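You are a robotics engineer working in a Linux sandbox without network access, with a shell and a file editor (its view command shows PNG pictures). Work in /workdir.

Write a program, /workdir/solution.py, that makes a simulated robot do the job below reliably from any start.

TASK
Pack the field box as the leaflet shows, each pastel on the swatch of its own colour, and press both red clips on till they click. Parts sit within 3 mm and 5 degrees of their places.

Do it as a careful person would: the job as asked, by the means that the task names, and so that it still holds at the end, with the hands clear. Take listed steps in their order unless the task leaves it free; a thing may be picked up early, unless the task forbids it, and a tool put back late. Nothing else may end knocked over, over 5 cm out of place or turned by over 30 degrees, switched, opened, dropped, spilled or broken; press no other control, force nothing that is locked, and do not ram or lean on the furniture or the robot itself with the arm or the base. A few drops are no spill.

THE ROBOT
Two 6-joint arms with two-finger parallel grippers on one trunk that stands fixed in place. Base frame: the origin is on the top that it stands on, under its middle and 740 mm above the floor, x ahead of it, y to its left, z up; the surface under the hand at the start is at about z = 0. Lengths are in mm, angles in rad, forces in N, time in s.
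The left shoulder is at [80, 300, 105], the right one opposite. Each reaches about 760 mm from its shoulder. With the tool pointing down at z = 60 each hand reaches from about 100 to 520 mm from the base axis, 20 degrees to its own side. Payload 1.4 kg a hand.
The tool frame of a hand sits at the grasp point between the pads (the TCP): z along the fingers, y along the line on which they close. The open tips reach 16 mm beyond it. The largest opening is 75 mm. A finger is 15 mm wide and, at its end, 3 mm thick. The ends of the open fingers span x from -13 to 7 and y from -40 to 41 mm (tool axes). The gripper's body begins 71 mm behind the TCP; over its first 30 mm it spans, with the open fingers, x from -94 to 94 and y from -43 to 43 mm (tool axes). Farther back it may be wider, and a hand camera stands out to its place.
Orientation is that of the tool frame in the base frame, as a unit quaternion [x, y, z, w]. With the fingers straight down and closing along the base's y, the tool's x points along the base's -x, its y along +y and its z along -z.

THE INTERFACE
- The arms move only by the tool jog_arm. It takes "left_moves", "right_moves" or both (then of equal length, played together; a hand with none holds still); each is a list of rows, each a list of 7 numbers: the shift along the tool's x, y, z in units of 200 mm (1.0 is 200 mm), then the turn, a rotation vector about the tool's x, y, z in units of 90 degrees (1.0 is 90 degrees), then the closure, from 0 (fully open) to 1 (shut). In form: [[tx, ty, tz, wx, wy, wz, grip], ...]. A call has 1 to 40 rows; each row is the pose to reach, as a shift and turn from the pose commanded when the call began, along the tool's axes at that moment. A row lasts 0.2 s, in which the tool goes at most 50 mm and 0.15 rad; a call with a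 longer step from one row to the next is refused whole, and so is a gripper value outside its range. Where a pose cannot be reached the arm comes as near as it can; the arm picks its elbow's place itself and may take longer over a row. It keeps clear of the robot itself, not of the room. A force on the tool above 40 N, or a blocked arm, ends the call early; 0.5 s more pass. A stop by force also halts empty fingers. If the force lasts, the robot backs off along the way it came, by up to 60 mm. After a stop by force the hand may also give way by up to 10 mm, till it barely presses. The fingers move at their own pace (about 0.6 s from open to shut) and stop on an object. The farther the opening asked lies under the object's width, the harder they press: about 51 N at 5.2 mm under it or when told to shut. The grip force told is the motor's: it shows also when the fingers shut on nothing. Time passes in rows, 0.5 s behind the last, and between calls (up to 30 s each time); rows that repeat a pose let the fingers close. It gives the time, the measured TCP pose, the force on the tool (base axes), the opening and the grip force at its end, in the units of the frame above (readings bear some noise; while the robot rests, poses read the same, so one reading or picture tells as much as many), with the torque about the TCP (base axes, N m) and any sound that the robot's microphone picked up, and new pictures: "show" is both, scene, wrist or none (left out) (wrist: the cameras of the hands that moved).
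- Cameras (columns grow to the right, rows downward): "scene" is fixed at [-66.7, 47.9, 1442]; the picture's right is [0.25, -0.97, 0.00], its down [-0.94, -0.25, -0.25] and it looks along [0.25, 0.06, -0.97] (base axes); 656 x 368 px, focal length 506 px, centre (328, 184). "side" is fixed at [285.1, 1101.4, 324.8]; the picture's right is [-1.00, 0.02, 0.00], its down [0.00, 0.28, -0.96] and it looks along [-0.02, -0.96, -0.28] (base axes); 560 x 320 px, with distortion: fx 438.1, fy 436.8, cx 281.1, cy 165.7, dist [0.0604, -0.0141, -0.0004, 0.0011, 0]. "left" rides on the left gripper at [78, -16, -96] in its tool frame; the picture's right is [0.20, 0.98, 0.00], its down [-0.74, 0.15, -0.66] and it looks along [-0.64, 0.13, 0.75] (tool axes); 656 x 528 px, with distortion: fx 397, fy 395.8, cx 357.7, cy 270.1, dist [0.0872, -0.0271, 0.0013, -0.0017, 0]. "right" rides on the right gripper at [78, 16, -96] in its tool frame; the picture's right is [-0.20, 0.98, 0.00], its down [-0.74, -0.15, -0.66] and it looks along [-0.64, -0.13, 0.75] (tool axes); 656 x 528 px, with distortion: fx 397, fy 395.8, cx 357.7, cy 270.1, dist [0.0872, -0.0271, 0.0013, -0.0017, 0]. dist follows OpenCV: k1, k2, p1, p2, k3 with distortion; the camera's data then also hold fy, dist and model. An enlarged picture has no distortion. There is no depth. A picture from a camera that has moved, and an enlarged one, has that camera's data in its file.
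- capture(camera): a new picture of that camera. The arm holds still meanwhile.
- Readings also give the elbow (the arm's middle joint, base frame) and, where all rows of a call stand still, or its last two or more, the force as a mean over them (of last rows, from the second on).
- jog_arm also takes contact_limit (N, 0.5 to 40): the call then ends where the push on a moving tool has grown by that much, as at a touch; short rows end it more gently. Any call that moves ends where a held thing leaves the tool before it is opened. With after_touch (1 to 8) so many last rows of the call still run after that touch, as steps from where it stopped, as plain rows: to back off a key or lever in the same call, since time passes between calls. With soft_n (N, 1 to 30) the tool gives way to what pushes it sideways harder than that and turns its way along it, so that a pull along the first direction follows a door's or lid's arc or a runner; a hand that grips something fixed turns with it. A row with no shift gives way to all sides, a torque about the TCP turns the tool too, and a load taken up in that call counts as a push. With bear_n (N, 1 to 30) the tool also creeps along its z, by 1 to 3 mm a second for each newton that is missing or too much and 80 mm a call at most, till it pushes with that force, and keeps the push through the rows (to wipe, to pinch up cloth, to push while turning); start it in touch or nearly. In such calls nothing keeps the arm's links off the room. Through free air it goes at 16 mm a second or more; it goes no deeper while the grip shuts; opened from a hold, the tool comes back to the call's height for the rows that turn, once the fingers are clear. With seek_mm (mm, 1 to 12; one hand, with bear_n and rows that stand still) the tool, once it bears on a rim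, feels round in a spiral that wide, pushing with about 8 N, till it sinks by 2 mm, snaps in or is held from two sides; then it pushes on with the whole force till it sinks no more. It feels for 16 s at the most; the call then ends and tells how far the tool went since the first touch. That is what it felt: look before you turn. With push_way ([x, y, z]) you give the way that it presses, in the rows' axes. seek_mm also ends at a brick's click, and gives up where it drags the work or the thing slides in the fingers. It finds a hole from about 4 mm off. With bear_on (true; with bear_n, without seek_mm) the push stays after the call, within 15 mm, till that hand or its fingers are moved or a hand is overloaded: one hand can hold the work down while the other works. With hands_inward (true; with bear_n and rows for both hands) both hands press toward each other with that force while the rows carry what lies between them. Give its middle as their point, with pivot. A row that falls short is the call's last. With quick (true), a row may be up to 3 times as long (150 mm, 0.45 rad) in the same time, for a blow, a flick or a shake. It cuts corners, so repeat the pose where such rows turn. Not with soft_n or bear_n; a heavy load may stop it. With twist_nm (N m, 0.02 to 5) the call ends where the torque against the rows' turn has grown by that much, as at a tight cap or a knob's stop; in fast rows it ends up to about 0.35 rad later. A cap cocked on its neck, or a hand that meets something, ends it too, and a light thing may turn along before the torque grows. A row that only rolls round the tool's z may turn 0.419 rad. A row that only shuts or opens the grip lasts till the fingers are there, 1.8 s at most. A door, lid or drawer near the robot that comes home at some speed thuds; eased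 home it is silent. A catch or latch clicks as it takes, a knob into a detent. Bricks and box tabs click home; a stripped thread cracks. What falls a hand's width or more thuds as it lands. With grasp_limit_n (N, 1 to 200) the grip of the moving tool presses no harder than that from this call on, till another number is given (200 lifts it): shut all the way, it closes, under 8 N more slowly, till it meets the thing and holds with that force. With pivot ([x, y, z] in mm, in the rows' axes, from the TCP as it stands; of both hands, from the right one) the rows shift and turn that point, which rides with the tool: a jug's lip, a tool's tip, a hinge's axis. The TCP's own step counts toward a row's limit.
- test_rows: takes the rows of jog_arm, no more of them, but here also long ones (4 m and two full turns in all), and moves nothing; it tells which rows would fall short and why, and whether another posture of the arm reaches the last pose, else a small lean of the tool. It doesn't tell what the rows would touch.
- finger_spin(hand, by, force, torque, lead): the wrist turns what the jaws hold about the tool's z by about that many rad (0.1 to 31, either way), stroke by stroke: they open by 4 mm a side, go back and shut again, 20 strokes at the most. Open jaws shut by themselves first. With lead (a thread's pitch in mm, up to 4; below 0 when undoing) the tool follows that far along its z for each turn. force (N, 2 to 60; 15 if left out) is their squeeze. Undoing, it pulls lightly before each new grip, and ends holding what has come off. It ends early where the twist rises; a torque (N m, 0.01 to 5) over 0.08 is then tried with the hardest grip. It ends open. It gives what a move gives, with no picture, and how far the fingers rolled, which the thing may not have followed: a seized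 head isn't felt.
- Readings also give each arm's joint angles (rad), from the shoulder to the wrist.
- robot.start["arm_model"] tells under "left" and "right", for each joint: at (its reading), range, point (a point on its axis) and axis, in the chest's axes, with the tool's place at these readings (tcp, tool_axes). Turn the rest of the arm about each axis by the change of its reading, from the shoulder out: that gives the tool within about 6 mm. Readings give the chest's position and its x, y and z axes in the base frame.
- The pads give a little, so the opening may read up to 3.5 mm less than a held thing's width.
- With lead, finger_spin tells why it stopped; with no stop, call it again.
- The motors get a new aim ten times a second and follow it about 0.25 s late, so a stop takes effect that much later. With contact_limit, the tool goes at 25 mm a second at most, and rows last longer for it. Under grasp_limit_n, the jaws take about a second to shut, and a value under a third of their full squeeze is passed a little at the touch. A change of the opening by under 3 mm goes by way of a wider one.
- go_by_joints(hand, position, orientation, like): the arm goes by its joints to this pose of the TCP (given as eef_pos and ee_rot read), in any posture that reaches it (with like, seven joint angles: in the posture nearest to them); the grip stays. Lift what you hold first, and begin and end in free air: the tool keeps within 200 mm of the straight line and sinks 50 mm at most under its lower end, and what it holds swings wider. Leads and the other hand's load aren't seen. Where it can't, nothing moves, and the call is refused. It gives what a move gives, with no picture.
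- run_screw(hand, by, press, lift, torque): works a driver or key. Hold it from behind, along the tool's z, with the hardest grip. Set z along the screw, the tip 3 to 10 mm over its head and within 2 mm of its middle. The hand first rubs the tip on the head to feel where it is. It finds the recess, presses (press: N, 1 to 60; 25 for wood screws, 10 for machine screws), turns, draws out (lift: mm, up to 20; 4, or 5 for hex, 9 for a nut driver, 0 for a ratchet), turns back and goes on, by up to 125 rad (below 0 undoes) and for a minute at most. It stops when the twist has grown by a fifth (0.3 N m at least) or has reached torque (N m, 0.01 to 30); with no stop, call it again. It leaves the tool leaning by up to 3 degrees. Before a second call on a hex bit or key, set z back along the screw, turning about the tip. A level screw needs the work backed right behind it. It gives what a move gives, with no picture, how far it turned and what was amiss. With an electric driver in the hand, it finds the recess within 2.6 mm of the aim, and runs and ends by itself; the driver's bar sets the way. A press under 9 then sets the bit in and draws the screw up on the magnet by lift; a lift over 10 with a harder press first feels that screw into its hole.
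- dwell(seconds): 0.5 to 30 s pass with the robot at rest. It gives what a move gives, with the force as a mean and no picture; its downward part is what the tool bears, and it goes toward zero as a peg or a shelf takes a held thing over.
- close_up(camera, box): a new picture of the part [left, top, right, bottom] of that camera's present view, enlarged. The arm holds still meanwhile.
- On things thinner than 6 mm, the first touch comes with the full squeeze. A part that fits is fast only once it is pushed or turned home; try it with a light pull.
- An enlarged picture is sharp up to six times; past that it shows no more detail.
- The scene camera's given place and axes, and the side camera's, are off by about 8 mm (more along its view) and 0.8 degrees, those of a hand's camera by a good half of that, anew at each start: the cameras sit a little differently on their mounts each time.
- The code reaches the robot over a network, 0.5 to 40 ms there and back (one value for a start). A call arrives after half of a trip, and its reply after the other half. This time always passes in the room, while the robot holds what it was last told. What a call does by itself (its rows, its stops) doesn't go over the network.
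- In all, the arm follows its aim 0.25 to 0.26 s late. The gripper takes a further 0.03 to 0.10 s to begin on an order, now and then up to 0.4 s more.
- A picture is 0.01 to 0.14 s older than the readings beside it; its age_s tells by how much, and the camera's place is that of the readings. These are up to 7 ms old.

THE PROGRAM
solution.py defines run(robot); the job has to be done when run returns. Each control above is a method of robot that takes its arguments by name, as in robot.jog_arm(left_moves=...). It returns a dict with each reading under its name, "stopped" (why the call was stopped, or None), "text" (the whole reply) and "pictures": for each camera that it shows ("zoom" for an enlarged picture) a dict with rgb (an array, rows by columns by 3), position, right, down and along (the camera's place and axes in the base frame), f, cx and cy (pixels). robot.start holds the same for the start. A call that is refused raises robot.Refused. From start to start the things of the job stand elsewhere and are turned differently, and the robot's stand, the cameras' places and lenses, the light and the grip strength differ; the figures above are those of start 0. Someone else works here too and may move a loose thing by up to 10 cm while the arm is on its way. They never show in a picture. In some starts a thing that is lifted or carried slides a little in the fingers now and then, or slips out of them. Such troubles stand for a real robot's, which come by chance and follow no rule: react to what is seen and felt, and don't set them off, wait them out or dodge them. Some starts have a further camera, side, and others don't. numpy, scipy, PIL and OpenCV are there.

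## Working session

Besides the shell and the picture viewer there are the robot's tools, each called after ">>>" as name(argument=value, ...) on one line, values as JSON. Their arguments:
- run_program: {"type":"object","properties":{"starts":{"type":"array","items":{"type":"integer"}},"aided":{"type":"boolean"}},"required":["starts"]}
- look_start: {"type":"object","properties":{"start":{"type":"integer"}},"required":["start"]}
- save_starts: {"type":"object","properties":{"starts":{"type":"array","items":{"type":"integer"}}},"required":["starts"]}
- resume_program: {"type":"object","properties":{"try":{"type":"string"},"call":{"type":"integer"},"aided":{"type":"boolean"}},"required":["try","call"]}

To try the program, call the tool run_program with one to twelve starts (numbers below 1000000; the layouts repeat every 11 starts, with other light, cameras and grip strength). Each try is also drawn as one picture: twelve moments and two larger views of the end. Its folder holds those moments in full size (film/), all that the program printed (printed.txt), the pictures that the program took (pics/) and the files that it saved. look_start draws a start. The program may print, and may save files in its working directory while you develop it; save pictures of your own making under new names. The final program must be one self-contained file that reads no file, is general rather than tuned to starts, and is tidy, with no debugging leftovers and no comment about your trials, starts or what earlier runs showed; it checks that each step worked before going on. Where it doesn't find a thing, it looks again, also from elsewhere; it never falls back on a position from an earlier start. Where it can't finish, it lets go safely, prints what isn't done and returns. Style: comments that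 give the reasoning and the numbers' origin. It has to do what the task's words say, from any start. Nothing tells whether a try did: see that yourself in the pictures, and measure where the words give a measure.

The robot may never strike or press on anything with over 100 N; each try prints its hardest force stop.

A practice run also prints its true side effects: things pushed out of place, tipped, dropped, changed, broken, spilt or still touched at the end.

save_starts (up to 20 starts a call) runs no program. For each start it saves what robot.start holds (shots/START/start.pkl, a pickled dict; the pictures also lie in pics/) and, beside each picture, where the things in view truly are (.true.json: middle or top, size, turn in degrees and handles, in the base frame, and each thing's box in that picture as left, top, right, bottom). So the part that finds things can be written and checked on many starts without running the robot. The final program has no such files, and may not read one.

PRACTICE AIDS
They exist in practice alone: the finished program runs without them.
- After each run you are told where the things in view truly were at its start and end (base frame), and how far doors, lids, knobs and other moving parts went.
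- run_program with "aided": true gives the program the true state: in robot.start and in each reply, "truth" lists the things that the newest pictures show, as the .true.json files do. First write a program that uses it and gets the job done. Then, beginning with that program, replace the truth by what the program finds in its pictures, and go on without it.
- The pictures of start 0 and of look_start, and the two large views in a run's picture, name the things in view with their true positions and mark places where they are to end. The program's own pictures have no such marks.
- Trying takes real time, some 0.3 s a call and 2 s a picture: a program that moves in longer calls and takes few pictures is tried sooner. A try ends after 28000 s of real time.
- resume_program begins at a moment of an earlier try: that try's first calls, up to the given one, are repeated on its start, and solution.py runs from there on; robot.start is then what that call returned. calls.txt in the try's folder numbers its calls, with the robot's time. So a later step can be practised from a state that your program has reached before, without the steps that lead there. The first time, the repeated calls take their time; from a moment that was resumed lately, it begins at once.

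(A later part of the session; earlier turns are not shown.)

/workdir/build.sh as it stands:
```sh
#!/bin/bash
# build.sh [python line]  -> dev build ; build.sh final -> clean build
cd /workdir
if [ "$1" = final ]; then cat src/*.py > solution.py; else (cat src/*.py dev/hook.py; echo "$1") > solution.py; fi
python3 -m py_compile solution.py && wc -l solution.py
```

```bash
cd /workdir; cat src/a_geom* src/d_find*
```

```text
"""Pack the field box: two dividers, twelve pastels, three covers, two clips.

The scene camera tells roughly where everything lies. The arms' readings are some degrees
off, so each arm is first calibrated on the box, and every grasp and every insertion is then
steered by fitting block models of the parts to the edges in that hand's own picture.
Lengths are in mm, angles in rad unless a name or call says degrees.
"""
import heapq
import itertools

import cv2
import numpy as np
from scipy.optimize import least_squares, linear_sum_assignment
from scipy.spatial import ConvexHull
from scipy.spatial.transform import Rotation


class Setback(Exception):
    """A step did not work; the scene is looked at anew and the step tried again."""


# ---------------------------------------------------------------- poses (4 x 4 matrices)

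def rot(vector):
    return cv2.Rodrigues(np.asarray(vector, float))[0]


def rotvec(R):
    return Rotation.from_matrix(R).as_rotvec()


def pose(place=(0, 0, 0), R=np.eye(3)):
    T = np.eye(4)
    T[:3, :3], T[:3, 3] = R, place
    return T


def turn(x=0, y=0, z=0):
    """A pure turn, given as a rotation vector in degrees."""
    return pose(R=rot(np.radians([x, y, z])))


def inv(T):
    return pose(-T[:3, :3].T @ T[:3, 3], T[:3, :3].T)


def apply(T, points):
    return np.asarray(points, float) @ T[:3, :3].T + T[:3, 3]


def nudge(step):
    """The pose for six numbers: a shift, then a rotation vector."""
    return pose(step[:3], rot(step[3:]))


def gap(A, B):
    """The six numbers that lead from A to B, in A's axes."""
    D = inv(A) @ B
    return np.r_[D[:3, 3], rotvec(D[:3, :3])]


def spread(x, y, z, roll, pitch, yaw):
    """Standard deviations of a pose, given in mm and degrees."""
    return np.r_[x, y, z, np.radians([roll, pitch, yaw])]


def unit(v):
    return v / (np.linalg.norm(v, axis=-1, keepdims=True) + 1e-9)


def grid(*axes):
    return np.stack(np.meshgrid(*axes, indexing='ij'), -1).reshape(-1, len(axes))


def heading(T):
    return np.degrees(np.arctan2(T[1, 0], T[0, 0]))


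def levelled(T, like):
    """T's place and heading, with the height and tilt of another pose."""
    return pose((*(T - like)[:2, 3], 0)) @ like @ turn(z=heading(T) - heading(like))


DOWN = turn(y=180)      # the tool with its fingers straight down, closing along y


# ---------------------------------------------------------------- finding parts anywhere

class Overhead(View):
    """Pictures from one place, joined and turned into a view straight down on a region."""
    LEVEL = 20          # about the height of the parts' tops
    PIXEL = 1.25        # mm; a divider's top is then five pixels wide

    def __init__(self, views, low, high):
        eye = views[0].T[:3, 3]
        size = tuple(int(n) for n in (np.array(high) - low) / self.PIXEL)
        focal = (eye[2] - self.LEVEL) / self.PIXEL
        self.T, self.focal = pose(eye) @ turn(x=180), np.array([focal, focal])
        self.centre = np.array([eye[0] - low[0], high[1] - eye[1]]) / self.PIXEL
        image, valid = np.zeros((size[1], size[0], 3), np.uint8), np.zeros(size[::-1], np.uint8)
        rays = self.rays([(0, 0), (1, 0), (0, 1)])
        for v in views:
            K = np.array([[v.focal[0], 0, v.centre[0]], [0, v.focal[1], v.centre[1]], [0, 0, 1]])
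            H = K @ v.T[:3, :3].T @ np.c_[rays[1] - rays[0], rays[2] - rays[0], rays[0]]
            inner = cv2.erode(v.valid, np.ones((5, 5)), borderValue=0)
            seen = cv2.warpPerspective(inner, H, size, flags=cv2.WARP_INVERSE_MAP) > 0
            patch = cv2.warpPerspective(v.raw, H, size, flags=cv2.WARP_INVERSE_MAP | cv2.INTER_CUBIC)[seen]
            if valid[seen].any():       # exposures differ, which would leave seams
                patch = patch * np.median(((image[seen] + 1.0) / (patch + 1.0))[valid[seen] > 0], 0)
            image[seen], valid[seen] = patch.round().clip(0, 255), 1
        super().__init__(image, self.focal, self.centre, self.T, valid, views[0].gain)
        self.known, self.leaflets = np.zeros_like(valid), np.zeros_like(valid)      # not searched
        # For 16 directions: how clear an edge runs across it at or next to each pixel, 0 to 15.
        gx, gy = (cv2.Sobel(self.image, cv2.CV_32F, *d, scale=1 / 8) for d in ((1, 0), (0, 1)))
        xx, xy, yy = (cv2.transform(a * b, np.ones((1, 3))) for a, b in ((gx, gx), (gx, gy), (gy, gy)))
        self.across = []
        for angle in np.arange(16) * np.pi / 16:
            c, s = float(np.cos(angle)), float(np.sin(angle))
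            power = 3 * (c * c * xx + 2 * c * s * xy + s * s * yy) - 2 * (xx + yy)
            clear = np.sqrt(power.clip(0))
            clear = (16.5 * clear / (clear + 7)).clip(max=15).astype(np.uint8)
            self.across.append(cv2.dilate(clear, np.ones((3, 3))))

    def rule_out(self, T, blocks):
        """Nothing else is to be found where this thing lies."""
        self.hide(T, corners(blocks))
        outline = cv2.convexHull(self.project(apply(T, corners(blocks))).reshape(-1, 2).astype(np.int32))
        cv2.fillConvexPoly(self.known, outline, 1)

    def rectangles(self, top, count, ground=BOARD_TOP / 2):
        """The best places for the top face of this block, as (score, pose) with its part
        standing at that height. An edge behind a known thing counts as half seen."""
        level = top[5] + ground
        half = (top[3:5] - top[9] / 3) * self.focal[0] / (self.T[2, 3] - level)
        pad = int(np.hypot(*half)) + 2
        maps = [np.pad(np.where(self.known, 8, m), pad) for m in self.across]
        rows, columns = self.valid.shape
        best, which = np.zeros((rows, columns), np.uint16), np.zeros((rows, columns), np.uint8)
        angles = np.linspace(0, np.pi, int(min(half[0], 70) * 1.2), endpoint=False)
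        for index, angle in enumerate(angles):
            axes = np.array([[np.cos(angle), np.sin(angle)], [-np.sin(angle), np.cos(angle)]])
            pairs = []
            for k in (0, 1):
                edge = maps[int(round(angle / np.pi * 16) + 8 * k) % 16]
                sides = []
                for sign in (-1, 1):
                    total = np.zeros((rows, columns), np.uint8)
                    for t in np.linspace(-1, 1, 8) * max(half[1 - k] - 3, 0.5):
                        u, v = np.round(pad + sign * half[k] * axes[k] + t * axes[1 - k]).astype(int)
                        total += edge[v:v + rows, u:u + columns]
                    sides.append(total)
                pairs.append(cv2.multiply(*sides, scale=1 / 60))
            score = cv2.multiply(*pairs, dtype=cv2.CV_16U)
            which = cv2.max(which, cv2.compare(score, best, cv2.CMP_GT) & index)
            best = cv2.max(best, score)
        best[cv2.erode(self.leaflets | self.known, np.ones((7, 7))) > 0] = 0
        found = []
        for _ in range(count):
            _, score, _, (u, v) = cv2.minMaxLoc(best)
            cv2.circle(best, (u, v), int(min(half[1], 12)) + 3, 0, -1)
            place = self.on_level((u, v), level) - [0, 0, top[5]]
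            found.append(((score / 240 ** 2) ** 0.25, pose(place) @ turn(z=-np.degrees(angles[which[v, u]]))))
        return found


class Plan(Overhead):
    """The scene camera's view of the table, which also tells free ground from clutter."""

    def __init__(self, views, low, high):
        super().__init__(views, low, high)
        self.grounds = self.bare_ground()
        for _ in range(3):
            self.level_tint()
            self.grounds = self.bare_ground()
        if self.grounds[1].any():       # the board serves as the colour reference
            self.image *= np.float32(BOARD / np.median(self.image[self.grounds[1] > 0], 0)).clip(0.6, 1.6)
        self.stands = []        # pose and blocks of the leaflets and of the wall behind them
        self.find_leaflets()

    def bare_ground(self):
        """Masks of table and board, by their tints, which shadows change little. They are among
        the three commonest within the arms' easy reach, with the grey of robot and foam; the
        board's is the least blue of those that are not far rarer than the second."""
        smooth = cv2.blur(self.image, (3, 3)) + 3
        tint = (smooth[..., :2] / smooth.sum(2, keepdims=True) * 200).astype(np.uint8)
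        rest = (self.valid > 0) & (smooth[..., 1] > 35)
        reach = int(self.project((500, 0, self.LEVEL))[0])
        kinds = []
        for _ in range(3):
            counts = cv2.calcHist([tint[:, :reach]], [0, 1], rest[:, :reach].astype(np.uint8), [200, 200], [0, 200] * 2)
            peak = np.array(cv2.minMaxLoc(cv2.GaussianBlur(counts, (0, 0), 1))[3][::-1])
            mask = rest & (np.linalg.norm((tint - peak.astype(np.float32)) / [6, 3.5], axis=2) < 1)
            kinds.append((mask[:, :reach].sum(), peak.sum(), mask.astype(np.uint8)))
            rest = rest & ~mask
        kinds.sort(key=lambda k: -k[0])
        board = max((k for k in kinds if k[0] >= 0.4 * kinds[1][0]), key=lambda k: k[1])
        return [next(k for k in kinds if k is not board)[2], board[2]]

    def level_tint(self):
        """A lamp from one side tints the table unevenly. Each ground is of one colour, so what
        differs from that, averaged over some 80 mm, is the light's and is divided out."""
        def shrunk(image):
            return cv2.resize(np.float32(image), None, fx=1 / 8, fy=1 / 8, interpolation=cv2.INTER_AREA)
        logs = np.log(shrunk(self.image) + 3)
        tint, sums = logs - logs.mean(2, keepdims=True), np.zeros((*logs.shape[:2], 4), np.float32)
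        for mask in self.grounds:
            bare = shrunk(mask) > 0.9
            bare[:, int(self.project((520, 0, self.LEVEL))[0] / 8):] = False      # leaflets stand there
            if bare.any():
                sums[bare] = np.c_[tint[bare] - np.median(tint[bare], 0), np.ones(bare.sum())]
        sums = cv2.GaussianBlur(sums, (0, 0), 10 / self.PIXEL)
        self.image /= cv2.resize(np.exp(sums[..., :3] / (sums[..., 3:] + 1e-3)), self.valid.shape[::-1])

    def find_leaflets(self):
        """A leaflet is a big patch of white beyond the board (x = 520) and the parked arms, with
        holes where its pictures are. It is 300 mm high and leans back by 33 degrees from its
        lower edge, toward a wall."""
        white = self.image.min(2) > np.maximum(0.82 * self.image.max(2), 112)
        white = cv2.morphologyEx(white & ~(self.grounds[0] | self.grounds[1]), cv2.MORPH_OPEN, np.ones((3, 3)))
        outlines = cv2.findContours(cv2.dilate(white, np.ones((3, 3))), cv2.RETR_EXTERNAL, cv2.CHAIN_APPROX_SIMPLE)[0]
        for hull in map(cv2.convexHull, outlines):
            if cv2.contourArea(hull) > 5000 and self.on_level(hull.mean((0, 1)), 0)[0] > 520:
                cv2.fillConvexPoly(self.leaflets, hull, 1)
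                outline = self.on_level(cv2.approxPolyDP(hull, 6, True)[:, 0], 0)
                foot = outline[outline[:, 0] < outline[:, 0].min() + 25]
                T = pose((foot[:, 0].mean(), 0, 0))
                sheet = block((0, 150), (foot[:, 1].min(), foot[:, 1].max()), (0, 300), PAPER)
                self.stands += [(T @ turn(y=33), np.array([sheet])),
                                (T, np.array([block((175, 400), 2000, (0, 1000), PAPER)]))]

    def ground_shares(self, points):
        """How many of these points show the bare table, and how many the bare board."""
        pixels = self.project(points)
        return np.array([sample(mask, pixels, cv2.INTER_NEAREST).mean() for mask in self.grounds])

    def even(self, points):
        """Whether no edge runs through these points."""
        pixels = self.project(points)
        return (np.max([sample(m, pixels, cv2.INTER_NEAREST) for m in self.across[::2]], 0) > 7).mean() < 0.04

    def grounded(self, T, blocks):
        """T moved along the line of sight to the height of the ground round the part."""
        table, board = self.ground_shares(apply(T, ring(blocks))) + 0.01
        sight = T[:3, 3] - self.T[:3, 3]
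        return pose(sight * (BOARD_TOP * board / (table + board) - T[2, 3]) / sight[2]) @ T

    def map_clutter(self):
        """Note how far it is to the big things that are neither ground nor known."""
        other = self.valid & ~(self.grounds[0] | self.grounds[1] | cv2.dilate(self.known, np.ones((5, 5))))
        other = cv2.morphologyEx(other & ~self.leaflets, cv2.MORPH_CLOSE, np.ones((5, 5)))
        other = cv2.morphologyEx(other, cv2.MORPH_OPEN, np.ones((29, 29)))      # stains are smaller
        self.clutter = cv2.distanceTransform((other == 0).astype(np.uint8), cv2.DIST_L2, 3) * self.PIXEL

    def clutter_gap(self, points):
        """How far points keep from the leaflets and from that clutter: cloths, 45 mm high."""
        pixels = self.project(points * [1, 1, 0]).clip(0, np.array(self.valid.shape[::-1]) - 1.01)
        return min([np.maximum(sample(self.clutter, pixels), points[:, 2] - 45).min()]
                   + [block_gap(points, T, blocks) for T, blocks in self.stands])


def colour_at(view, T, x, y, z):
    """The median colour on a patch of a part, or None where it is hidden."""
    points = apply(T, grid(x, y, [z]))
    points = points[view.sees(points)]
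    return np.median(view.colours(view.project(points)), 0) if len(points) > 3 else None


def swatch_colours(view, box):
    return [colour_at(view, box, np.linspace(x - 13, x + 13, 9), [y - 3, y, y + 3], SWATCH) for x, y in POCKETS]


def colour_distance(seen, colour):
    """In deviations. Sun and shade change the brightness by some 13 %, the tint by some 5 %."""
    sheen = 15 + 0.3 * np.max(colour, -1, keepdims=True)      # swamps a strong colour's weak channels
    d = np.log(seen + sheen) - np.log(colour + sheen)
    level = d.mean(-1, keepdims=True)
    return np.sqrt((((d - level) / 0.05) ** 2).sum(-1) + (level[..., 0] / 0.13) ** 2)


def surface(view, T, blocks):
    """Points spread over the box that are in view, and the colours that they should show."""
    points = grid(np.arange(-150, 151, 5.3), np.arange(-90, 91, 4.1), [FOAM_TOP])
    points = points[view.sees(apply(T, points), 3)]
    which, colours = cast(blocks, apply(inv(T), view.T[:3, 3]), points)
    return apply(T, points[which >= 0]), colours[which >= 0]


def camera_gain(view, T):
    """By how much a camera shows the empty box's foam and walls brighter, per colour."""
    points, colours = surface(view, T, BOX)
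    plain = (colours == FOAM).all(1) | (colours == WALNUT).all(1)
    return view.gain * np.median(view.colours(view.project(points[plain])) / colours[plain], 0)


def colour_misfit(seen, colours):
    """The share of many points whose tint or relative brightness is wrong, from logarithms."""
    level = (seen - colours).mean(-1, keepdims=True)
    tint = (((seen - colours - level) / 0.2) ** 2).sum(-1, keepdims=True)
    return (tint + ((level - np.median(level, -2, keepdims=True)) / 0.5) ** 2).clip(max=1).mean((-2, -1))


def pocket_off(view, T, blocks):
    """Whether the box's colours fit better one pocket or one bay away, where edges look the same."""
    misfits = []
    for shift in ((0, 0, 0), (0, ROW, 0), (0, -ROW, 0), (BAY, 0, 0), (-BAY, 0, 0)):
        points, colours = surface(view, T @ pose(shift), blocks)
        seen = view.colours(view.project(points))
        misfits.append(colour_misfit(np.log(seen + 15), np.log(colours + 15)) if len(points) > 100 else 1)
    return min(misfits) < 0.8 * misfits[0]


def match_box(view, T, blocks, doubt):
    """The pose near T at which the box's colours fit the picture best. Its edges alone would not
    do from afar, since they repeat with the pockets. Random poses are tried, the best kept and
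    varied, each time by less; a variation is sized by how far it moves the picture."""
    points, colours = surface(view, T, blocks)
    if len(points) < 50:
        return T
    random = np.random.default_rng(0)
    pick = random.permutation(len(points))[:350]
    points, colours = apply(inv(T), points[pick]), np.log(colours[pick] + 15).astype(np.float32)
    rates = np.array([view.project(apply(T @ nudge(step / 100), points)) - view.project(apply(T, points))
                      for step in np.diag(doubt)]).reshape(6, -1) * 100

    def misfit(image, steps):
        moves = steps * doubt
        placed = points @ Rotation.from_rotvec(moves[:, 3:]).as_matrix().transpose(0, 2, 1) + moves[:, None, :3]
        return colour_misfit(sample(image, view.project(apply(T, placed))), colours) + 0.001 * (steps ** 2).sum(1)
    best = np.zeros((1, 6))
    for pixels, count in ((1000, 5000), (16, 2000), (11, 1500), (7, 1000), (4, 600), (2, 400)):
        shape = np.linalg.inv(rates @ rates.T / len(points) / (pixels / 2) ** 2 + np.eye(6))
        steps = np.resize(best, (count, 6)) + random.multivariate_normal(np.zeros(6), shape, count)
        image = np.log(cv2.GaussianBlur(view.image, (0, 0), min(pixels / 4, 4)) + 15)
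        costs = np.concatenate([misfit(image, some) for some in np.split(steps, count // 50)])
        best = steps[np.argsort(costs)[:count // 50]]
    return T @ nudge(best[0] * doubt)


def footprint(blocks, margin, step=6.0):
    """Points that cover the ground under these blocks and a margin round them."""
    low, high = blocks[:, :2].min(0) - margin, blocks[:, 3:5].max(0) + margin
    return grid(*(np.linspace(a, b, int((b - a) / step) + 2) for a, b in zip(low, high)), [0])


def ring(blocks):
    points = footprint(blocks, 16)
    return points[(abs(points[:, :2]) > blocks[:, 3:5].max(0) + 7).any(1)]


def top_points(part):
    """Points on the face that a part is searched by, clear of its edges."""
    x, y, z = part.mark[3:6]
    return grid(np.linspace(5 - x, x - 5, 9), np.linspace(-1, 1, 3) * max(y - 5, 1), [z])


def paint(view, points):
    """The colour of a patch and how mottled it is (1: as by grain), or None if it is mostly hidden.
    A part is of one colour all over, which tells it from swatches and print."""
    seen = view.colours(view.project(points[view.sees(points)]))
    if len(seen) < 0.35 * len(points):
        return None, np.inf
    colour = np.median(seen, 0)
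    return colour, np.percentile(np.linalg.norm(seen - colour, axis=1), 75) / (0.06 * colour.max() + 5)


def sightings(plan, parts):
    """Where the plan shows these parts of one kind: a pose or None for each."""
    model = parts[0]
    patch, surround = top_points(model), ring(model.blocks)
    colours = np.array([p.mark[6:9] for p in parts])
    found = []
    for shape, T in plan.rectangles(model.mark, 250 if model.kind in ('pastel', 'cover') else 60):
        colour, mottle = paint(plan, apply(T, patch))
        # Bare ground round it tells a part from pictures on the leaflets and from the box.
        cost = 8 * (1 - shape) + 8 * max(0.55 - plan.ground_shares(apply(T, surround)).sum(), 0)
        if colour is not None:
            found.append((cost + min(mottle, 3) + min(colour_distance(colour, colours).min(), 3), cost, colour, T))
    kept = []
    for _, cost, colour, T in sorted(found, key=lambda f: f[0])[:3 * len(parts) + 10]:
        blocks = pastel_blocks(colour) if model.kind == 'pastel' else model.blocks
        fit = fit_blocks([plan], blocks, plan.grounded(T, blocks), spread(2.5, 2, 1, 2, 3, 3), reach=3)
        colour, mottle = paint(plan, apply(fit.T, patch))
        if colour is not None:
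            # A shadow's edge mottles a true part too, so much mottle counts little more than some.
            kept.append((cost + 2.2 * np.log1p(mottle) + 8 * (1 - fit.support), colour, fit.T))
    kept.sort(key=lambda f: f[0] + colour_distance(f[1], colours).min())
    apart = []
    for cost, colour, T in kept:
        size = model.blocks[:, 3:5].max(0) * [1.7, 1.5] + [0, 3]
        if all((abs(apply(inv(other), T[:3, 3])[:2]) > size).any() for _, _, other in apart):
            apart.append((cost, colour, T))
    costs = np.array([cost + colour_distance(colour, colours) for cost, colour, _ in apart]).reshape(-1, len(parts))
    for column, part in enumerate(parts):
        for row, (_, _, T) in enumerate(apart):
            # Parts that look alike keep their places; a place that a hand found empty is doubted.
            costs[row, column] -= 0.2 * (part.T is not None and np.linalg.norm(gap(part.T, T)[:3]) < 20)
            costs[row, column] += 3 * sum(np.linalg.norm(place - T[:2, 3]) < 12 for place in part.absent)
    costs = np.vstack([costs, np.full((len(parts),) * 2, 11.0)])        # rows for "not seen"
    rows, columns = linear_sum_assignment(costs)
    poses = [None] * len(parts)
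    for row, column in zip(rows, columns):
        poses[column] = apart[row][2] if row < len(apart) else None
    return poses
```

```bash
cd /workdir; ./build.sh ""
```

```text
2038 solution.py
```

>>> run_program(starts=[52,49,56,50,46,63,74,57,58,59,60,61])

```text
start 52: the program ran to its end; ended at 1491 s after 560 calls; force stops 0; side effects: none; picture: runs/031_start52/film.png
truly, at the start (base frame, mm): field box middle [297.0, 200.0, 28.0], turned -90.0 degrees; chunky pastel middle [413.0, -194.0, 17.0], turned 87.0 degrees; chunky pastel middle [595.0, -106.0, 9.0], turned -109.0 degrees; chunky pastel middle [219.0, -25.0, 17.0], turned -166.0 degrees; chunky pastel middle [471.0, -92.0, 17.0], turned 148.0 degrees; chunky pastel middle [166.0, -121.0, 9.0], turned 15.0 degrees; chunky pastel middle [366.0, -3.0, 17.0], turned -58.0 degrees; chunky pastel middle [459.0, -6.0, 17.0], turned -7.0 degrees; chunky pastel middle [35.0, -149.0, 9.0], turned 170.0 degrees; chunky pastel middle [464.0, -148.0, 17.0], turned -22.0 degrees; chunky pastel middle [302.0, -93.0, 17.0], turned -5.0 degrees; chunky pastel middle [140.0, 216.0, 9.0], turned -38.0 degrees; chunky pastel middle [74.0, 75.0, 9.0], turned 168.0 degrees; foam-lined cover middle [228.0, 585.0, 22.0], turned 159.0 degrees; foam-lined cover middle [355.0, 450.0, 22.0], turned 0.0 degrees; foam-lined cover middle [463.0, 450.0, 22.0], turned 0.0 degrees
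truly, at the end (base frame, mm): field box middle [297.0, 200.0, 28.0], turned -90.0 degrees; chunky pastel middle [347.0, 291.0, 29.0], turned 90.0 degrees; chunky pastel middle [314.0, 291.0, 29.0], turned -91.0 degrees; chunky pastel middle [280.0, 291.0, 29.0], turned -90.0 degrees; chunky pastel middle [347.0, 201.0, 29.0], turned 90.0 degrees; chunky pastel middle [313.0, 199.0, 28.0], turned -90.0 degrees; chunky pastel middle [280.0, 199.0, 29.0], turned -90.0 degrees; chunky pastel middle [248.0, 199.0, 29.0], turned 89.0 degrees; chunky pastel middle [347.0, 107.0, 28.0], turned -90.0 degrees; chunky pastel middle [314.0, 109.0, 29.0], turned -90.0 degrees; chunky pastel middle [281.0, 109.0, 29.0], turned -91.0 degrees; chunky pastel middle [248.0, 109.0, 29.0], turned 90.0 degrees; foam-lined cover middle [297.0, 108.0, 51.0], turned 89.0 degrees; foam-lined cover middle [296.0, 291.0, 51.0], turned 90.0 degrees; foam-lined cover middle [296.0, 199.0, 51.0], turned 90.0 degrees; divider middle [297.0, 154.0, 32.0], turned 90.0 degrees
Setback: the left arm was stopped: stopped in row 9 (left hand): the held thing left the tool; the commanded pose is now the measured one
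Setback: the right arm was stopped: out of reach
Setback: the left arm was stopped: stopped in row 9 (left hand): the held thing left the tool; the commanded pose is now the measured one
Setback: the left arm was stopped: stopped in row 9 (left hand): the held thing left the tool; the commanded pose is now the measured one
Setback: the left arm was stopped: stopped in row 9 (left hand): the held thing left the tool; the commanded pose is now the measured one
All is packed, and both clips have clicked.
calls 560 real 1890 cpu 221

start 49: the program ran to its end; ended at 1117 s after 408 calls; force stops 0; side effects: none; picture: runs/031_start49/film.png
truly, at the start (base frame, mm): field box middle [297.0, 200.0, 28.0], turned -90.0 degrees; chunky pastel middle [43.0, 119.0, 9.0], turned 89.0 degrees; chunky pastel middle [457.0, -8.0, 17.0], turned -90.0 degrees; chunky pastel middle [342.0, -90.0, 17.0], turned -48.0 degrees; chunky pastel middle [90.0, -114.0, 9.0], turned 127.0 degrees; chunky pastel middle [605.0, -55.0, 9.0], turned 9.0 degrees; chunky pastel middle [280.0, -31.0, 17.0], turned -51.0 degrees; chunky pastel middle [201.0, -13.0, 17.0], turned -24.0 degrees; chunky pastel middle [445.0, -178.0, 17.0], turned 52.0 degrees; chunky pastel middle [529.0, -101.0, 13.0], turned 176.0 degrees; chunky pastel middle [488.0, 72.0, 17.0], turned 76.0 degrees; chunky pastel middle [468.0, 148.0, 17.0], turned 96.0 degrees; chunky pastel middle [110.0, 154.0, 9.0], turned 129.0 degrees; foam-lined cover middle [162.0, 469.0, 20.0], turned -61.0 degrees; foam-lined cover middle [355.0, 450.0, 22.0], turned 0.0 degrees; foam-lined cover middle [463.0, 450.0, 22.0], turned 0.0 degrees
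truly, at the end (base frame, mm): field box middle [297.0, 200.0, 28.0], turned -90.0 degrees; chunky pastel middle [347.0, 291.0, 29.0], turned 90.0 degrees; chunky pastel middle [314.0, 292.0, 29.0], turned 89.0 degrees; chunky pastel middle [280.0, 293.0, 29.0], turned 90.0 degrees; chunky pastel middle [247.0, 291.0, 29.0], turned 89.0 degrees; chunky pastel middle [346.0, 199.0, 29.0], turned 89.0 degrees; chunky pastel middle [314.0, 199.0, 29.0], turned -91.0 degrees; chunky pastel middle [281.0, 200.0, 29.0], turned -90.0 degrees; chunky pastel middle [248.0, 199.0, 29.0], turned 89.0 degrees; chunky pastel middle [347.0, 108.0, 29.0], turned -90.0 degrees; chunky pastel middle [313.0, 107.0, 29.0], turned -91.0 degrees; chunky pastel middle [281.0, 107.0, 29.0], turned 89.0 degrees; chunky pastel middle [248.0, 109.0, 29.0], turned 90.0 degrees; foam-lined cover middle [297.0, 107.0, 51.0], turned -90.0 degrees; foam-lined cover middle [297.0, 292.0, 51.0], turned 90.0 degrees; foam-lined cover middle [296.0, 200.0, 51.0], turned 90.0 degrees
All is packed, and both clips have clicked.
calls 408 real 1378 cpu 135

start 56: the program ran to its end; ended at 1205 s after 441 calls; force stops 0; side effects: none; picture: runs/031_start56/film.png
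truly, at the start (base frame, mm): field box middle [297.0, 200.0, 28.0], turned -90.0 degrees; chunky pastel middle [116.0, 53.0, 9.0], turned 161.0 degrees; chunky pastel middle [655.0, -69.0, 9.0], turned -120.0 degrees; chunky pastel middle [313.0, -8.0, 17.0], turned -93.0 degrees; chunky pastel middle [494.0, 24.0, 17.0], turned 133.0 degrees; chunky pastel middle [475.0, 120.0, 17.0], turned 69.0 degrees; chunky pastel middle [369.0, 22.0, 17.0], turned -6.0 degrees; chunky pastel middle [168.0, -40.0, 9.0], turned -97.0 degrees; chunky pastel middle [177.0, 167.0, 9.0], turned 105.0 degrees; chunky pastel middle [266.0, -1.0, 17.0], turned 64.0 degrees; chunky pastel middle [239.0, -77.0, 17.0], turned -81.0 degrees; chunky pastel middle [576.0, -61.0, 9.0], turned -17.0 degrees; chunky pastel middle [194.0, -145.0, 16.0], turned -146.0 degrees; foam-lined cover middle [177.0, 455.0, 20.0], turned -131.0 degrees; foam-lined cover middle [355.0, 450.0, 22.0], turned 0.0 degrees; foam-lined cover middle [463.0, 450.0, 22.0], turned 0.0 degrees
truly, at the end (base frame, mm): field box middle [297.0, 200.0, 28.0], turned -90.0 degrees; chunky pastel middle [347.0, 291.0, 29.0], turned 90.0 degrees; chunky pastel middle [314.0, 291.0, 29.0], turned -90.0 degrees; chunky pastel middle [281.0, 291.0, 29.0], turned -91.0 degrees; chunky pastel middle [247.0, 292.0, 29.0], turned 90.0 degrees; chunky pastel middle [347.0, 199.0, 29.0], turned 89.0 degrees; chunky pastel middle [313.0, 199.0, 29.0], turned -91.0 degrees; chunky pastel middle [280.0, 199.0, 29.0], turned -91.0 degrees; chunky pastel middle [248.0, 199.0, 29.0], turned 89.0 degrees; chunky pastel middle [345.0, 107.0, 29.0], turned 90.0 degrees; chunky pastel middle [313.0, 107.0, 29.0], turned -91.0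 degrees; chunky pastel middle [279.0, 108.0, 29.0], turned 89.0 degrees; chunky pastel middle [248.0, 109.0, 29.0], turned 90.0 degrees; foam-lined cover middle [296.0, 199.0, 51.0], turned -90.0 degrees; foam-lined cover middle [296.0, 291.0, 51.0], turned 90.0 degrees; foam-lined cover middle [297.0, 107.0, 51.0], turned -90.0 degrees
Setback: the left arm was stopped: out of reach
All is packed, and both clips have clicked.
calls 441 real 1567 cpu 155

start 50: the program ran to its end; ended at 1211 s after 437 calls; force stops 0; side effects: none; picture: runs/031_start50/film.png
truly, at the start (base frame, mm): field box middle [297.0, 200.0, 28.0], turned -90.0 degrees; chunky pastel middle [383.0, 10.0, 17.0], turned -139.0 degrees; chunky pastel middle [494.0, -4.0, 17.0], turned -84.0 degrees; chunky pastel middle [620.0, -113.0, 9.0], turned -81.0 degrees; chunky pastel middle [452.0, -198.0, 17.0], turned -108.0 degrees; chunky pastel middle [281.0, -14.0, 17.0], turned -109.0 degrees; chunky pastel middle [375.0, -100.0, 17.0], turned 78.0 degrees; chunky pastel middle [281.0, -114.0, 17.0], turned 54.0 degrees; chunky pastel middle [157.0, 106.0, 9.0], turned -122.0 degrees; chunky pastel middle [478.0, 77.0, 17.0], turned -133.0 degrees; chunky pastel middle [126.0, 2.0, 9.0], turned 27.0 degrees; chunky pastel middle [110.0, -128.0, 9.0], turned -143.0 degrees; chunky pastel middle [221.0, -9.0, 17.0], turned 26.0 degrees; foam-lined cover middle [190.0, 473.0, 21.0], turned -78.0 degrees; foam-lined cover middle [355.0, 450.0, 22.0], turned 0.0 degrees; foam-lined cover middle [463.0, 450.0, 22.0], turned 0.0 degrees
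truly, at the end (base frame, mm): field box middle [297.0, 200.0, 28.0], turned -90.0 degrees; chunky pastel middle [313.0, 292.0, 29.0], turned -90.0 degrees; chunky pastel middle [280.0, 291.0, 29.0], turned -90.0 degrees; chunky pastel middle [247.0, 291.0, 29.0], turned -90.0 degrees; chunky pastel middle [347.0, 199.0, 29.0], turned 90.0 degrees; chunky pastel middle [314.0, 199.0, 29.0], turned 89.0 degrees; chunky pastel middle [281.0, 199.0, 29.0], turned 89.0 degrees; chunky pastel middle [247.0, 199.0, 29.0], turned -90.0 degrees; chunky pastel middle [346.0, 107.0, 29.0], turned -90.0 degrees; chunky pastel middle [314.0, 107.0, 29.0], turned -91.0 degrees; chunky pastel middle [247.0, 107.0, 29.0], turned 89.0 degrees; foam-lined cover middle [297.0, 292.0, 51.0], turned 90.0 degrees; foam-lined cover middle [296.0, 201.0, 51.0], turned 90.0 degrees; foam-lined cover middle [296.0, 107.0, 51.0], turned -90.0 degrees; divider middle [298.0, 246.0, 32.0], turned -90.0 degrees; divider middle [296.0, 154.0, 32.0], turned 90.0 degrees
Setback: the left arm was stopped: stopped in row 7 (left hand): the held thing left the tool; the commanded pose is now the measured one
All is packed, and both clips have clicked.
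calls 437 real 1519 cpu 157

start 46: the program ran to its end; ended at 1297 s after 451 calls; force stops 0; side effects: none; picture: runs/031_start46/film.png
truly, at the start (base frame, mm): field box middle [239.0, 104.0, 33.0], turned 176.0 degrees; chunky pastel middle [400.0, 111.0, 17.0], turned -94.0 degrees; chunky pastel middle [457.0, -8.0, 17.0], turned -90.0 degrees; chunky pastel middle [553.0, -50.0, 9.0], turned -180.0 degrees; chunky pastel middle [179.0, -132.0, 9.0], turned 79.0 degrees; chunky pastel middle [491.0, 199.0, 17.0], turned -57.0 degrees; chunky pastel middle [330.0, -9.0, 17.0], turned 80.0 degrees; chunky pastel middle [500.0, 36.0, 17.0], turned 105.0 degrees; chunky pastel middle [488.0, -176.0, 17.0], turned 143.0 degrees; chunky pastel middle [256.0, -13.0, 17.0], turned 48.0 degrees; chunky pastel middle [377.0, -72.0, 17.0], turned -169.0 degrees; chunky pastel middle [288.0, -95.0, 17.0], turned -67.0 degrees; chunky pastel middle [473.0, -102.0, 17.0], turned -150.0 degrees; foam-lined cover middle [332.0, 281.0, 22.0], turned 90.0 degrees; foam-lined cover middle [355.0, 450.0, 22.0], turned 0.0 degrees; foam-lined cover middle [463.0, 450.0, 22.0], turned 0.0 degrees
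truly, at the end (base frame, mm): field box middle [236.0, 97.0, 27.0], turned 173.0 degrees; chunky pastel middle [320.0, 36.0, 28.0], turned 172.0 degrees; chunky pastel middle [326.0, 69.0, 28.0], turned 174.0 degrees; chunky pastel middle [335.0, 136.0, 28.0], turned 173.0 degrees; chunky pastel middle [229.0, 48.0, 27.0], turned -8.0 degrees; chunky pastel middle [235.0, 81.0, 27.0], turned 172.0 degrees; chunky pastel middle [239.0, 114.0, 27.0], turned -7.0 degrees; chunky pastel middle [242.0, 147.0, 27.0], turned -7.0 degrees; chunky pastel middle [137.0, 60.0, 26.0], turned -8.0 degrees; chunky pastel middle [143.0, 93.0, 26.0], turned 172.0 degrees; chunky pastel middle [146.0, 126.0, 26.0], turned 173.0 degrees; chunky pastel middle [152.0, 159.0, 26.0], turned 173.0 degrees; foam-lined cover middle [327.0, 86.0, 51.0], turned -7.0 degrees; foam-lined cover middle [145.0, 108.0, 48.0], turned -8.0 degrees; foam-lined cover middle [235.0, 97.0, 50.0], turned -8.0 degrees; divider middle [282.0, 91.0, 31.0], turned -7.0 degrees
Setback: the pink pastel is not where it was
All is packed, and both clips have clicked.
calls 451 real 1625 cpu 179

start 63: the program ran to its end; ended at 1375 s after 491 calls; force stops 0; side effects: none; picture: runs/031_start63/film.png
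truly, at the start (base frame, mm): field box middle [297.0, 200.0, 28.0], turned -90.0 degrees; chunky pastel middle [413.0, -194.0, 17.0], turned 87.0 degrees; chunky pastel middle [595.0, -106.0, 9.0], turned -109.0 degrees; chunky pastel middle [219.0, -25.0, 17.0], turned -166.0 degrees; chunky pastel middle [471.0, -92.0, 17.0], turned 148.0 degrees; chunky pastel middle [166.0, -121.0, 9.0], turned 15.0 degrees; chunky pastel middle [366.0, -3.0, 17.0], turned -58.0 degrees; chunky pastel middle [459.0, -6.0, 17.0], turned -7.0 degrees; chunky pastel middle [35.0, -149.0, 9.0], turned 170.0 degrees; chunky pastel middle [464.0, -148.0, 17.0], turned -22.0 degrees; chunky pastel middle [302.0, -93.0, 17.0], turned -5.0 degrees; chunky pastel middle [140.0, 216.0, 9.0], turned -38.0 degrees; chunky pastel middle [74.0, 75.0, 9.0], turned 168.0 degrees; foam-lined cover middle [228.0, 585.0, 22.0], turned 159.0 degrees; foam-lined cover middle [355.0, 450.0, 22.0], turned 0.0 degrees; foam-lined cover middle [463.0, 450.0, 22.0], turned 0.0 degrees
truly, at the end (base frame, mm): field box middle [297.0, 200.0, 28.0], turned -90.0 degrees; chunky pastel middle [347.0, 291.0, 29.0], turned 90.0 degrees; chunky pastel middle [314.0, 291.0, 29.0], turned -91.0 degrees; chunky pastel middle [280.0, 291.0, 29.0], turned -90.0 degrees; chunky pastel middle [347.0, 199.0, 29.0], turned 89.0 degrees; chunky pastel middle [313.0, 199.0, 29.0], turned -90.0 degrees; chunky pastel middle [281.0, 199.0, 29.0], turned -90.0 degrees; chunky pastel middle [247.0, 199.0, 29.0], turned 89.0 degrees; chunky pastel middle [347.0, 107.0, 29.0], turned 90.0 degrees; chunky pastel middle [313.0, 107.0, 29.0], turned -90.0 degrees; chunky pastel middle [280.0, 108.0, 29.0], turned -90.0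 degrees; chunky pastel middle [248.0, 108.0, 29.0], turned 90.0 degrees; foam-lined cover middle [297.0, 201.0, 51.0], turned -90.0 degrees; foam-lined cover middle [297.0, 292.0, 51.0], turned 89.0 degrees; foam-lined cover middle [297.0, 107.0, 51.0], turned -90.0 degrees; divider middle [297.0, 246.0, 32.0], turned 90.0 degrees
Setback: the right arm was stopped: stopped in row 10 (right hand): the arm was blocked; the commanded pose is now the measured one
Setback: the right arm was stopped: out of reach
All is packed, and both clips have clicked.
calls 491 real 1696 cpu 204

start 74: the program ran to its end; ended at 1368 s after 495 calls; force stops 0; side effects: none; picture: runs/031_start74/film.png
truly, at the start (base frame, mm): field box middle [297.0, 200.0, 28.0], turned -90.0 degrees; chunky pastel middle [413.0, -194.0, 17.0], turned 87.0 degrees; chunky pastel middle [595.0, -106.0, 9.0], turned -109.0 degrees; chunky pastel middle [219.0, -25.0, 17.0], turned -166.0 degrees; chunky pastel middle [471.0, -92.0, 17.0], turned 148.0 degrees; chunky pastel middle [166.0, -121.0, 9.0], turned 15.0 degrees; chunky pastel middle [366.0, -3.0, 17.0], turned -58.0 degrees; chunky pastel middle [459.0, -6.0, 17.0], turned -7.0 degrees; chunky pastel middle [35.0, -149.0, 9.0], turned 170.0 degrees; chunky pastel middle [464.0, -148.0, 17.0], turned -22.0 degrees; chunky pastel middle [302.0, -93.0, 17.0], turned -5.0 degrees; chunky pastel middle [140.0, 216.0, 9.0], turned -38.0 degrees; chunky pastel middle [74.0, 75.0, 9.0], turned 168.0 degrees; foam-lined cover middle [228.0, 585.0, 22.0], turned 159.0 degrees; foam-lined cover middle [355.0, 450.0, 22.0], turned 0.0 degrees; foam-lined cover middle [463.0, 450.0, 22.0], turned 0.0 degrees
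truly, at the end (base frame, mm): field box middle [297.0, 200.0, 28.0], turned -90.0 degrees; chunky pastel middle [346.0, 291.0, 29.0], turned 90.0 degrees; chunky pastel middle [314.0, 291.0, 29.0], turned -91.0 degrees; chunky pastel middle [248.0, 292.0, 29.0], turned 89.0 degrees; chunky pastel middle [347.0, 199.0, 29.0], turned -91.0 degrees; chunky pastel middle [281.0, 199.0, 29.0], turned -90.0 degrees; chunky pastel middle [346.0, 107.0, 29.0], turned -91.0 degrees; chunky pastel middle [314.0, 107.0, 29.0], turned -91.0 degrees; chunky pastel middle [280.0, 107.0, 29.0], turned -91.0 degrees; chunky pastel middle [248.0, 108.0, 29.0], turned 89.0 degrees; foam-lined cover middle [296.0, 293.0, 51.0], turned -90.0 degrees; foam-lined cover middle [296.0, 200.0, 51.0], turned 90.0 degrees; foam-lined cover middle [296.0, 107.0, 51.0], turned -90.0 degrees; divider middle [297.0, 246.0, 32.0], turned 90.0 degrees; divider middle [298.0, 154.0, 32.0], turned -90.0 degrees; spring clip middle [297.0, 246.0, 49.0], turned 90.0 degrees
Setback: the fingers missed the divider 2
Setback: the right arm was stopped: out of reach
Setback: the right arm was stopped: out of reach
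All is packed, and both clips have clicked.
calls 495 real 1693 cpu 207

start 57: the program ran to its end; ended at 1261 s after 451 calls; force stops 0; side effects: none; picture: runs/031_start57/film.png
truly, at the start (base frame, mm): field box middle [239.0, 104.0, 33.0], turned 176.0 degrees; chunky pastel middle [400.0, 111.0, 17.0], turned -94.0 degrees; chunky pastel middle [457.0, -8.0, 17.0], turned -90.0 degrees; chunky pastel middle [553.0, -50.0, 9.0], turned -180.0 degrees; chunky pastel middle [179.0, -132.0, 9.0], turned 79.0 degrees; chunky pastel middle [491.0, 199.0, 17.0], turned -57.0 degrees; chunky pastel middle [330.0, -9.0, 17.0], turned 80.0 degrees; chunky pastel middle [500.0, 36.0, 17.0], turned 105.0 degrees; chunky pastel middle [488.0, -176.0, 17.0], turned 143.0 degrees; chunky pastel middle [256.0, -13.0, 17.0], turned 48.0 degrees; chunky pastel middle [377.0, -72.0, 17.0], turned -169.0 degrees; chunky pastel middle [288.0, -95.0, 17.0], turned -67.0 degrees; chunky pastel middle [473.0, -102.0, 17.0], turned -150.0 degrees; foam-lined cover middle [332.0, 281.0, 22.0], turned 90.0 degrees; foam-lined cover middle [355.0, 450.0, 22.0], turned 0.0 degrees; foam-lined cover middle [463.0, 450.0, 22.0], turned 0.0 degrees
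truly, at the end (base frame, mm): field box middle [236.0, 97.0, 27.0], turned 173.0 degrees; chunky pastel middle [326.0, 69.0, 28.0], turned 173.0 degrees; chunky pastel middle [329.0, 101.0, 28.0], turned 172.0 degrees; chunky pastel middle [333.0, 134.0, 28.0], turned 173.0 degrees; chunky pastel middle [230.0, 48.0, 27.0], turned -8.0 degrees; chunky pastel middle [234.0, 80.0, 27.0], turned 172.0 degrees; chunky pastel middle [238.0, 114.0, 27.0], turned -8.0 degrees; chunky pastel middle [243.0, 146.0, 27.0], turned -8.0 degrees; chunky pastel middle [138.0, 59.0, 26.0], turned -7.0 degrees; chunky pastel middle [148.0, 126.0, 26.0], turned 172.0 degrees; chunky pastel middle [152.0, 157.0, 26.0], turned 173.0 degrees; foam-lined cover middle [326.0, 86.0, 51.0], turned -8.0 degrees; foam-lined cover middle [236.0, 98.0, 50.0], turned -8.0 degrees; foam-lined cover middle [144.0, 110.0, 48.0], turned -8.0 degrees; divider middle [281.0, 90.0, 31.0], turned -8.0 degrees; divider middle [191.0, 103.0, 29.0], turned -8.0 degrees
All is packed, and both clips have clicked.
calls 451 real 1518 cpu 170

start 58: the program ran to its end; ended at 1114 s after 410 calls; force stops 0; side effects: none; picture: runs/031_start58/film.png
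truly, at the start (base frame, mm): field box middle [297.0, 200.0, 28.0], turned -90.0 degrees; chunky pastel middle [350.0, -90.0, 17.0], turned 35.0 degrees; chunky pastel middle [177.0, 10.0, 8.0], turned 88.0 degrees; chunky pastel middle [93.0, 147.0, 9.0], turned -78.0 degrees; chunky pastel middle [435.0, -156.0, 17.0], turned -3.0 degrees; chunky pastel middle [348.0, 19.0, 17.0], turned 150.0 degrees; chunky pastel middle [442.0, -100.0, 17.0], turned -100.0 degrees; chunky pastel middle [481.0, 84.0, 17.0], turned -148.0 degrees; chunky pastel middle [319.0, -142.0, 17.0], turned 1.0 degrees; chunky pastel middle [510.0, -28.0, 17.0], turned -96.0 degrees; chunky pastel middle [148.0, 163.0, 9.0], turned 77.0 degrees; chunky pastel middle [451.0, -8.0, 17.0], turned 94.0 degrees; chunky pastel middle [183.0, -86.0, 14.0], turned -154.0 degrees; foam-lined cover middle [176.0, 476.0, 20.0], turned 13.0 degrees; foam-lined cover middle [355.0, 450.0, 22.0], turned 0.0 degrees; foam-lined cover middle [463.0, 450.0, 22.0], turned 0.0 degrees
truly, at the end (base frame, mm): field box middle [297.0, 200.0, 28.0], turned -90.0 degrees; chunky pastel middle [347.0, 291.0, 29.0], turned 90.0 degrees; chunky pastel middle [314.0, 292.0, 28.0], turned 89.0 degrees; chunky pastel middle [281.0, 293.0, 29.0], turned -90.0 degrees; chunky pastel middle [247.0, 291.0, 29.0], turned 90.0 degrees; chunky pastel middle [281.0, 201.0, 29.0], turned 90.0 degrees; chunky pastel middle [248.0, 200.0, 29.0], turned 90.0 degrees; chunky pastel middle [346.0, 107.0, 29.0], turned 90.0 degrees; chunky pastel middle [280.0, 107.0, 29.0], turned 90.0 degrees; chunky pastel middle [247.0, 107.0, 29.0], turned -91.0 degrees; foam-lined cover middle [298.0, 200.0, 51.0], turned 90.0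 degrees; foam-lined cover middle [298.0, 293.0, 51.0], turned 90.0 degrees; foam-lined cover middle [296.0, 108.0, 51.0], turned -91.0 degrees; divider middle [297.0, 246.0, 32.0], turned -90.0 degrees; divider middle [297.0, 154.0, 32.0], turned 90.0 degrees; spring clip middle [297.0, 246.0, 49.0], turned -90.0 degrees
All is packed, and both clips have clicked.
calls 410 real 1423 cpu 137

start 59: the program ran to its end; ended at 1107 s after 395 calls; force stops 0; side effects: none; picture: runs/031_start59/film.png
truly, at the start (base frame, mm): field box middle [297.0, 200.0, 28.0], turned -90.0 degrees; chunky pastel middle [240.0, -107.0, 17.0], turned -164.0 degrees; chunky pastel middle [409.0, 252.0, 17.0], turned -92.0 degrees; chunky pastel middle [114.0, 131.0, 9.0], turned -18.0 degrees; chunky pastel middle [150.0, -80.0, 9.0], turned -65.0 degrees; chunky pastel middle [332.0, -85.0, 17.0], turned -157.0 degrees; chunky pastel middle [603.0, -93.0, 9.0], turned 68.0 degrees; chunky pastel middle [457.0, -1.0, 17.0], turned -25.0 degrees; chunky pastel middle [69.0, -139.0, 9.0], turned -128.0 degrees; chunky pastel middle [248.0, 24.0, 17.0], turned -159.0 degrees; chunky pastel middle [87.0, 51.0, 9.0], turned 150.0 degrees; chunky pastel middle [491.0, 257.0, 17.0], turned 154.0 degrees; chunky pastel middle [450.0, -220.0, 13.0], turned -135.0 degrees; foam-lined cover middle [247.0, 450.0, 22.0], turned 0.0 degrees; foam-lined cover middle [355.0, 450.0, 22.0], turned 0.0 degrees; foam-lined cover middle [463.0, 450.0, 22.0], turned 0.0 degrees
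truly, at the end (base frame, mm): field box middle [297.0, 200.0, 28.0], turned -90.0 degrees; chunky pastel middle [347.0, 291.0, 29.0], turned -91.0 degrees; chunky pastel middle [281.0, 292.0, 29.0], turned -91.0 degrees; chunky pastel middle [248.0, 291.0, 29.0], turned -91.0 degrees; chunky pastel middle [346.0, 199.0, 29.0], turned -90.0 degrees; chunky pastel middle [313.0, 199.0, 29.0], turned -91.0 degrees; chunky pastel middle [280.0, 199.0, 29.0], turned -90.0 degrees; chunky pastel middle [247.0, 199.0, 29.0], turned -90.0 degrees; chunky pastel middle [347.0, 108.0, 29.0], turned -90.0 degrees; chunky pastel middle [313.0, 107.0, 29.0], turned 90.0 degrees; chunky pastel middle [280.0, 107.0, 29.0], turned 89.0 degrees; chunky pastel middle [248.0, 109.0, 29.0], turned -89.0 degrees; foam-lined cover middle [297.0, 201.0, 51.0], turned 90.0 degrees; foam-lined cover middle [297.0, 108.0, 51.0], turned -90.0 degrees; foam-lined cover middle [296.0, 292.0, 51.0], turned 90.0 degrees; divider middle [297.0, 154.0, 32.0], turned -90.0 degrees
All is packed, and both clips have clicked.
calls 395 real 1380 cpu 140

start 60: the program ran to its end; ended at 1157 s after 421 calls; force stops 0; side effects: none; picture: runs/031_start60/film.png
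truly, at the start (base frame, mm): field box middle [297.0, 200.0, 28.0], turned -90.0 degrees; chunky pastel middle [43.0, 119.0, 9.0], turned 89.0 degrees; chunky pastel middle [457.0, -8.0, 17.0], turned -90.0 degrees; chunky pastel middle [342.0, -90.0, 17.0], turned -48.0 degrees; chunky pastel middle [90.0, -114.0, 9.0], turned 127.0 degrees; chunky pastel middle [605.0, -55.0, 9.0], turned 9.0 degrees; chunky pastel middle [280.0, -31.0, 17.0], turned -51.0 degrees; chunky pastel middle [201.0, -13.0, 17.0], turned -24.0 degrees; chunky pastel middle [445.0, -178.0, 17.0], turned 52.0 degrees; chunky pastel middle [529.0, -101.0, 13.0], turned 176.0 degrees; chunky pastel middle [488.0, 72.0, 17.0], turned 76.0 degrees; chunky pastel middle [468.0, 148.0, 17.0], turned 96.0 degrees; chunky pastel middle [110.0, 154.0, 9.0], turned 129.0 degrees; foam-lined cover middle [162.0, 469.0, 20.0], turned -61.0 degrees; foam-lined cover middle [355.0, 450.0, 22.0], turned 0.0 degrees; foam-lined cover middle [463.0, 450.0, 22.0], turned 0.0 degrees
truly, at the end (base frame, mm): field box middle [297.0, 200.0, 28.0], turned -90.0 degrees; chunky pastel middle [347.0, 291.0, 29.0], turned 90.0 degrees; chunky pastel middle [314.0, 291.0, 29.0], turned -90.0 degrees; chunky pastel middle [281.0, 291.0, 29.0], turned -90.0 degrees; chunky pastel middle [248.0, 292.0, 29.0], turned -91.0 degrees; chunky pastel middle [346.0, 199.0, 29.0], turned 90.0 degrees; chunky pastel middle [314.0, 200.0, 29.0], turned -91.0 degrees; chunky pastel middle [280.0, 201.0, 29.0], turned 90.0 degrees; chunky pastel middle [248.0, 200.0, 29.0], turned -91.0 degrees; chunky pastel middle [312.0, 108.0, 29.0], turned -90.0 degrees; chunky pastel middle [280.0, 107.0, 29.0], turned -90.0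 degrees; chunky pastel middle [248.0, 109.0, 29.0], turned 90.0 degrees; foam-lined cover middle [298.0, 293.0, 51.0], turned 90.0 degrees; foam-lined cover middle [298.0, 201.0, 51.0], turned 90.0 degrees; foam-lined cover middle [297.0, 107.0, 51.0], turned -90.0 degrees; divider middle [297.0, 246.0, 32.0], turned -90.0 degrees
Setback: the left arm was stopped: stopped in row 11 (left hand): the held thing left the tool; the commanded pose is now the measured one
All is packed, and both clips have clicked.
calls 421 real 1426 cpu 152

start 61: the program ran to its end; ended at 722 s after 255 calls; force stops 0; side effects: none; picture: runs/031_start61/film.png
truly, at the start (base frame, mm): field box middle [297.0, 200.0, 28.0], turned -90.0 degrees; chunky pastel middle [383.0, 10.0, 17.0], turned -139.0 degrees; chunky pastel middle [494.0, -4.0, 17.0], turned -84.0 degrees; chunky pastel middle [620.0, -113.0, 9.0], turned -81.0 degrees; chunky pastel middle [452.0, -198.0, 17.0], turned -108.0 degrees; chunky pastel middle [281.0, -14.0, 17.0], turned -109.0 degrees; chunky pastel middle [375.0, -100.0, 17.0], turned 78.0 degrees; chunky pastel middle [281.0, -114.0, 17.0], turned 54.0 degrees; chunky pastel middle [157.0, 106.0, 9.0], turned -122.0 degrees; chunky pastel middle [478.0, 77.0, 17.0], turned -133.0 degrees; chunky pastel middle [126.0, 2.0, 9.0], turned 27.0 degrees; chunky pastel middle [110.0, -128.0, 9.0], turned -143.0 degrees; chunky pastel middle [221.0, -9.0, 17.0], turned 26.0 degrees; foam-lined cover middle [190.0, 473.0, 21.0], turned -78.0 degrees; foam-lined cover middle [355.0, 450.0, 22.0], turned 0.0 degrees; foam-lined cover middle [463.0, 450.0, 22.0], turned 0.0 degrees
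truly, at the end (base frame, mm): field box middle [297.0, 200.0, 28.0], turned -90.0 degrees; chunky pastel middle [383.0, 10.0, 17.0], turned -139.0 degrees; chunky pastel middle [494.0, -4.0, 17.0], turned -84.0 degrees; chunky pastel middle [620.0, -113.0, 9.0], turned -81.0 degrees; chunky pastel middle [452.0, -198.0, 17.0], turned -108.0 degrees; chunky pastel middle [281.0, -14.0, 17.0], turned -109.0 degrees; chunky pastel middle [375.0, -100.0, 17.0], turned 78.0 degrees; chunky pastel middle [281.0, -114.0, 17.0], turned 54.0 degrees; chunky pastel middle [157.0, 106.0, 9.0], turned -122.0 degrees; chunky pastel middle [478.0, 77.0, 17.0], turned -133.0 degrees; chunky pastel middle [126.0, 2.0, 9.0], turned 27.0 degrees; chunky pastel middle [110.0, -128.0, 9.0], turned -143.0 degrees; chunky pastel middle [221.0, -9.0, 17.0], turned 26.0 degrees; foam-lined cover middle [189.0, 473.0, 21.0], turned -78.0 degrees; foam-lined cover middle [355.0, 450.0, 22.0], turned 0.0 degrees; foam-lined cover middle [463.0, 450.0, 22.0], turned 0.0 degrees
Setback: the box is not where it was
Setback: the box is not where it was
Setback: the box is not where it was
Setback: the box is not where it was
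Setback: the box is not where it was
Setback: the box is not where it was
Setback: the box is not where it was
Setback: the box is not where it was
Not packed: divider 2, pink pastel, red pastel, orange pastel, yellow pastel, purple pastel, blue pastel, teal pastel, green pastel, black pastel, brown pastel, grey pastel, white pastel, cover 1, cover 2, cover 3, clip 1, clip 2
calls 255 real 1087 cpu 213
```

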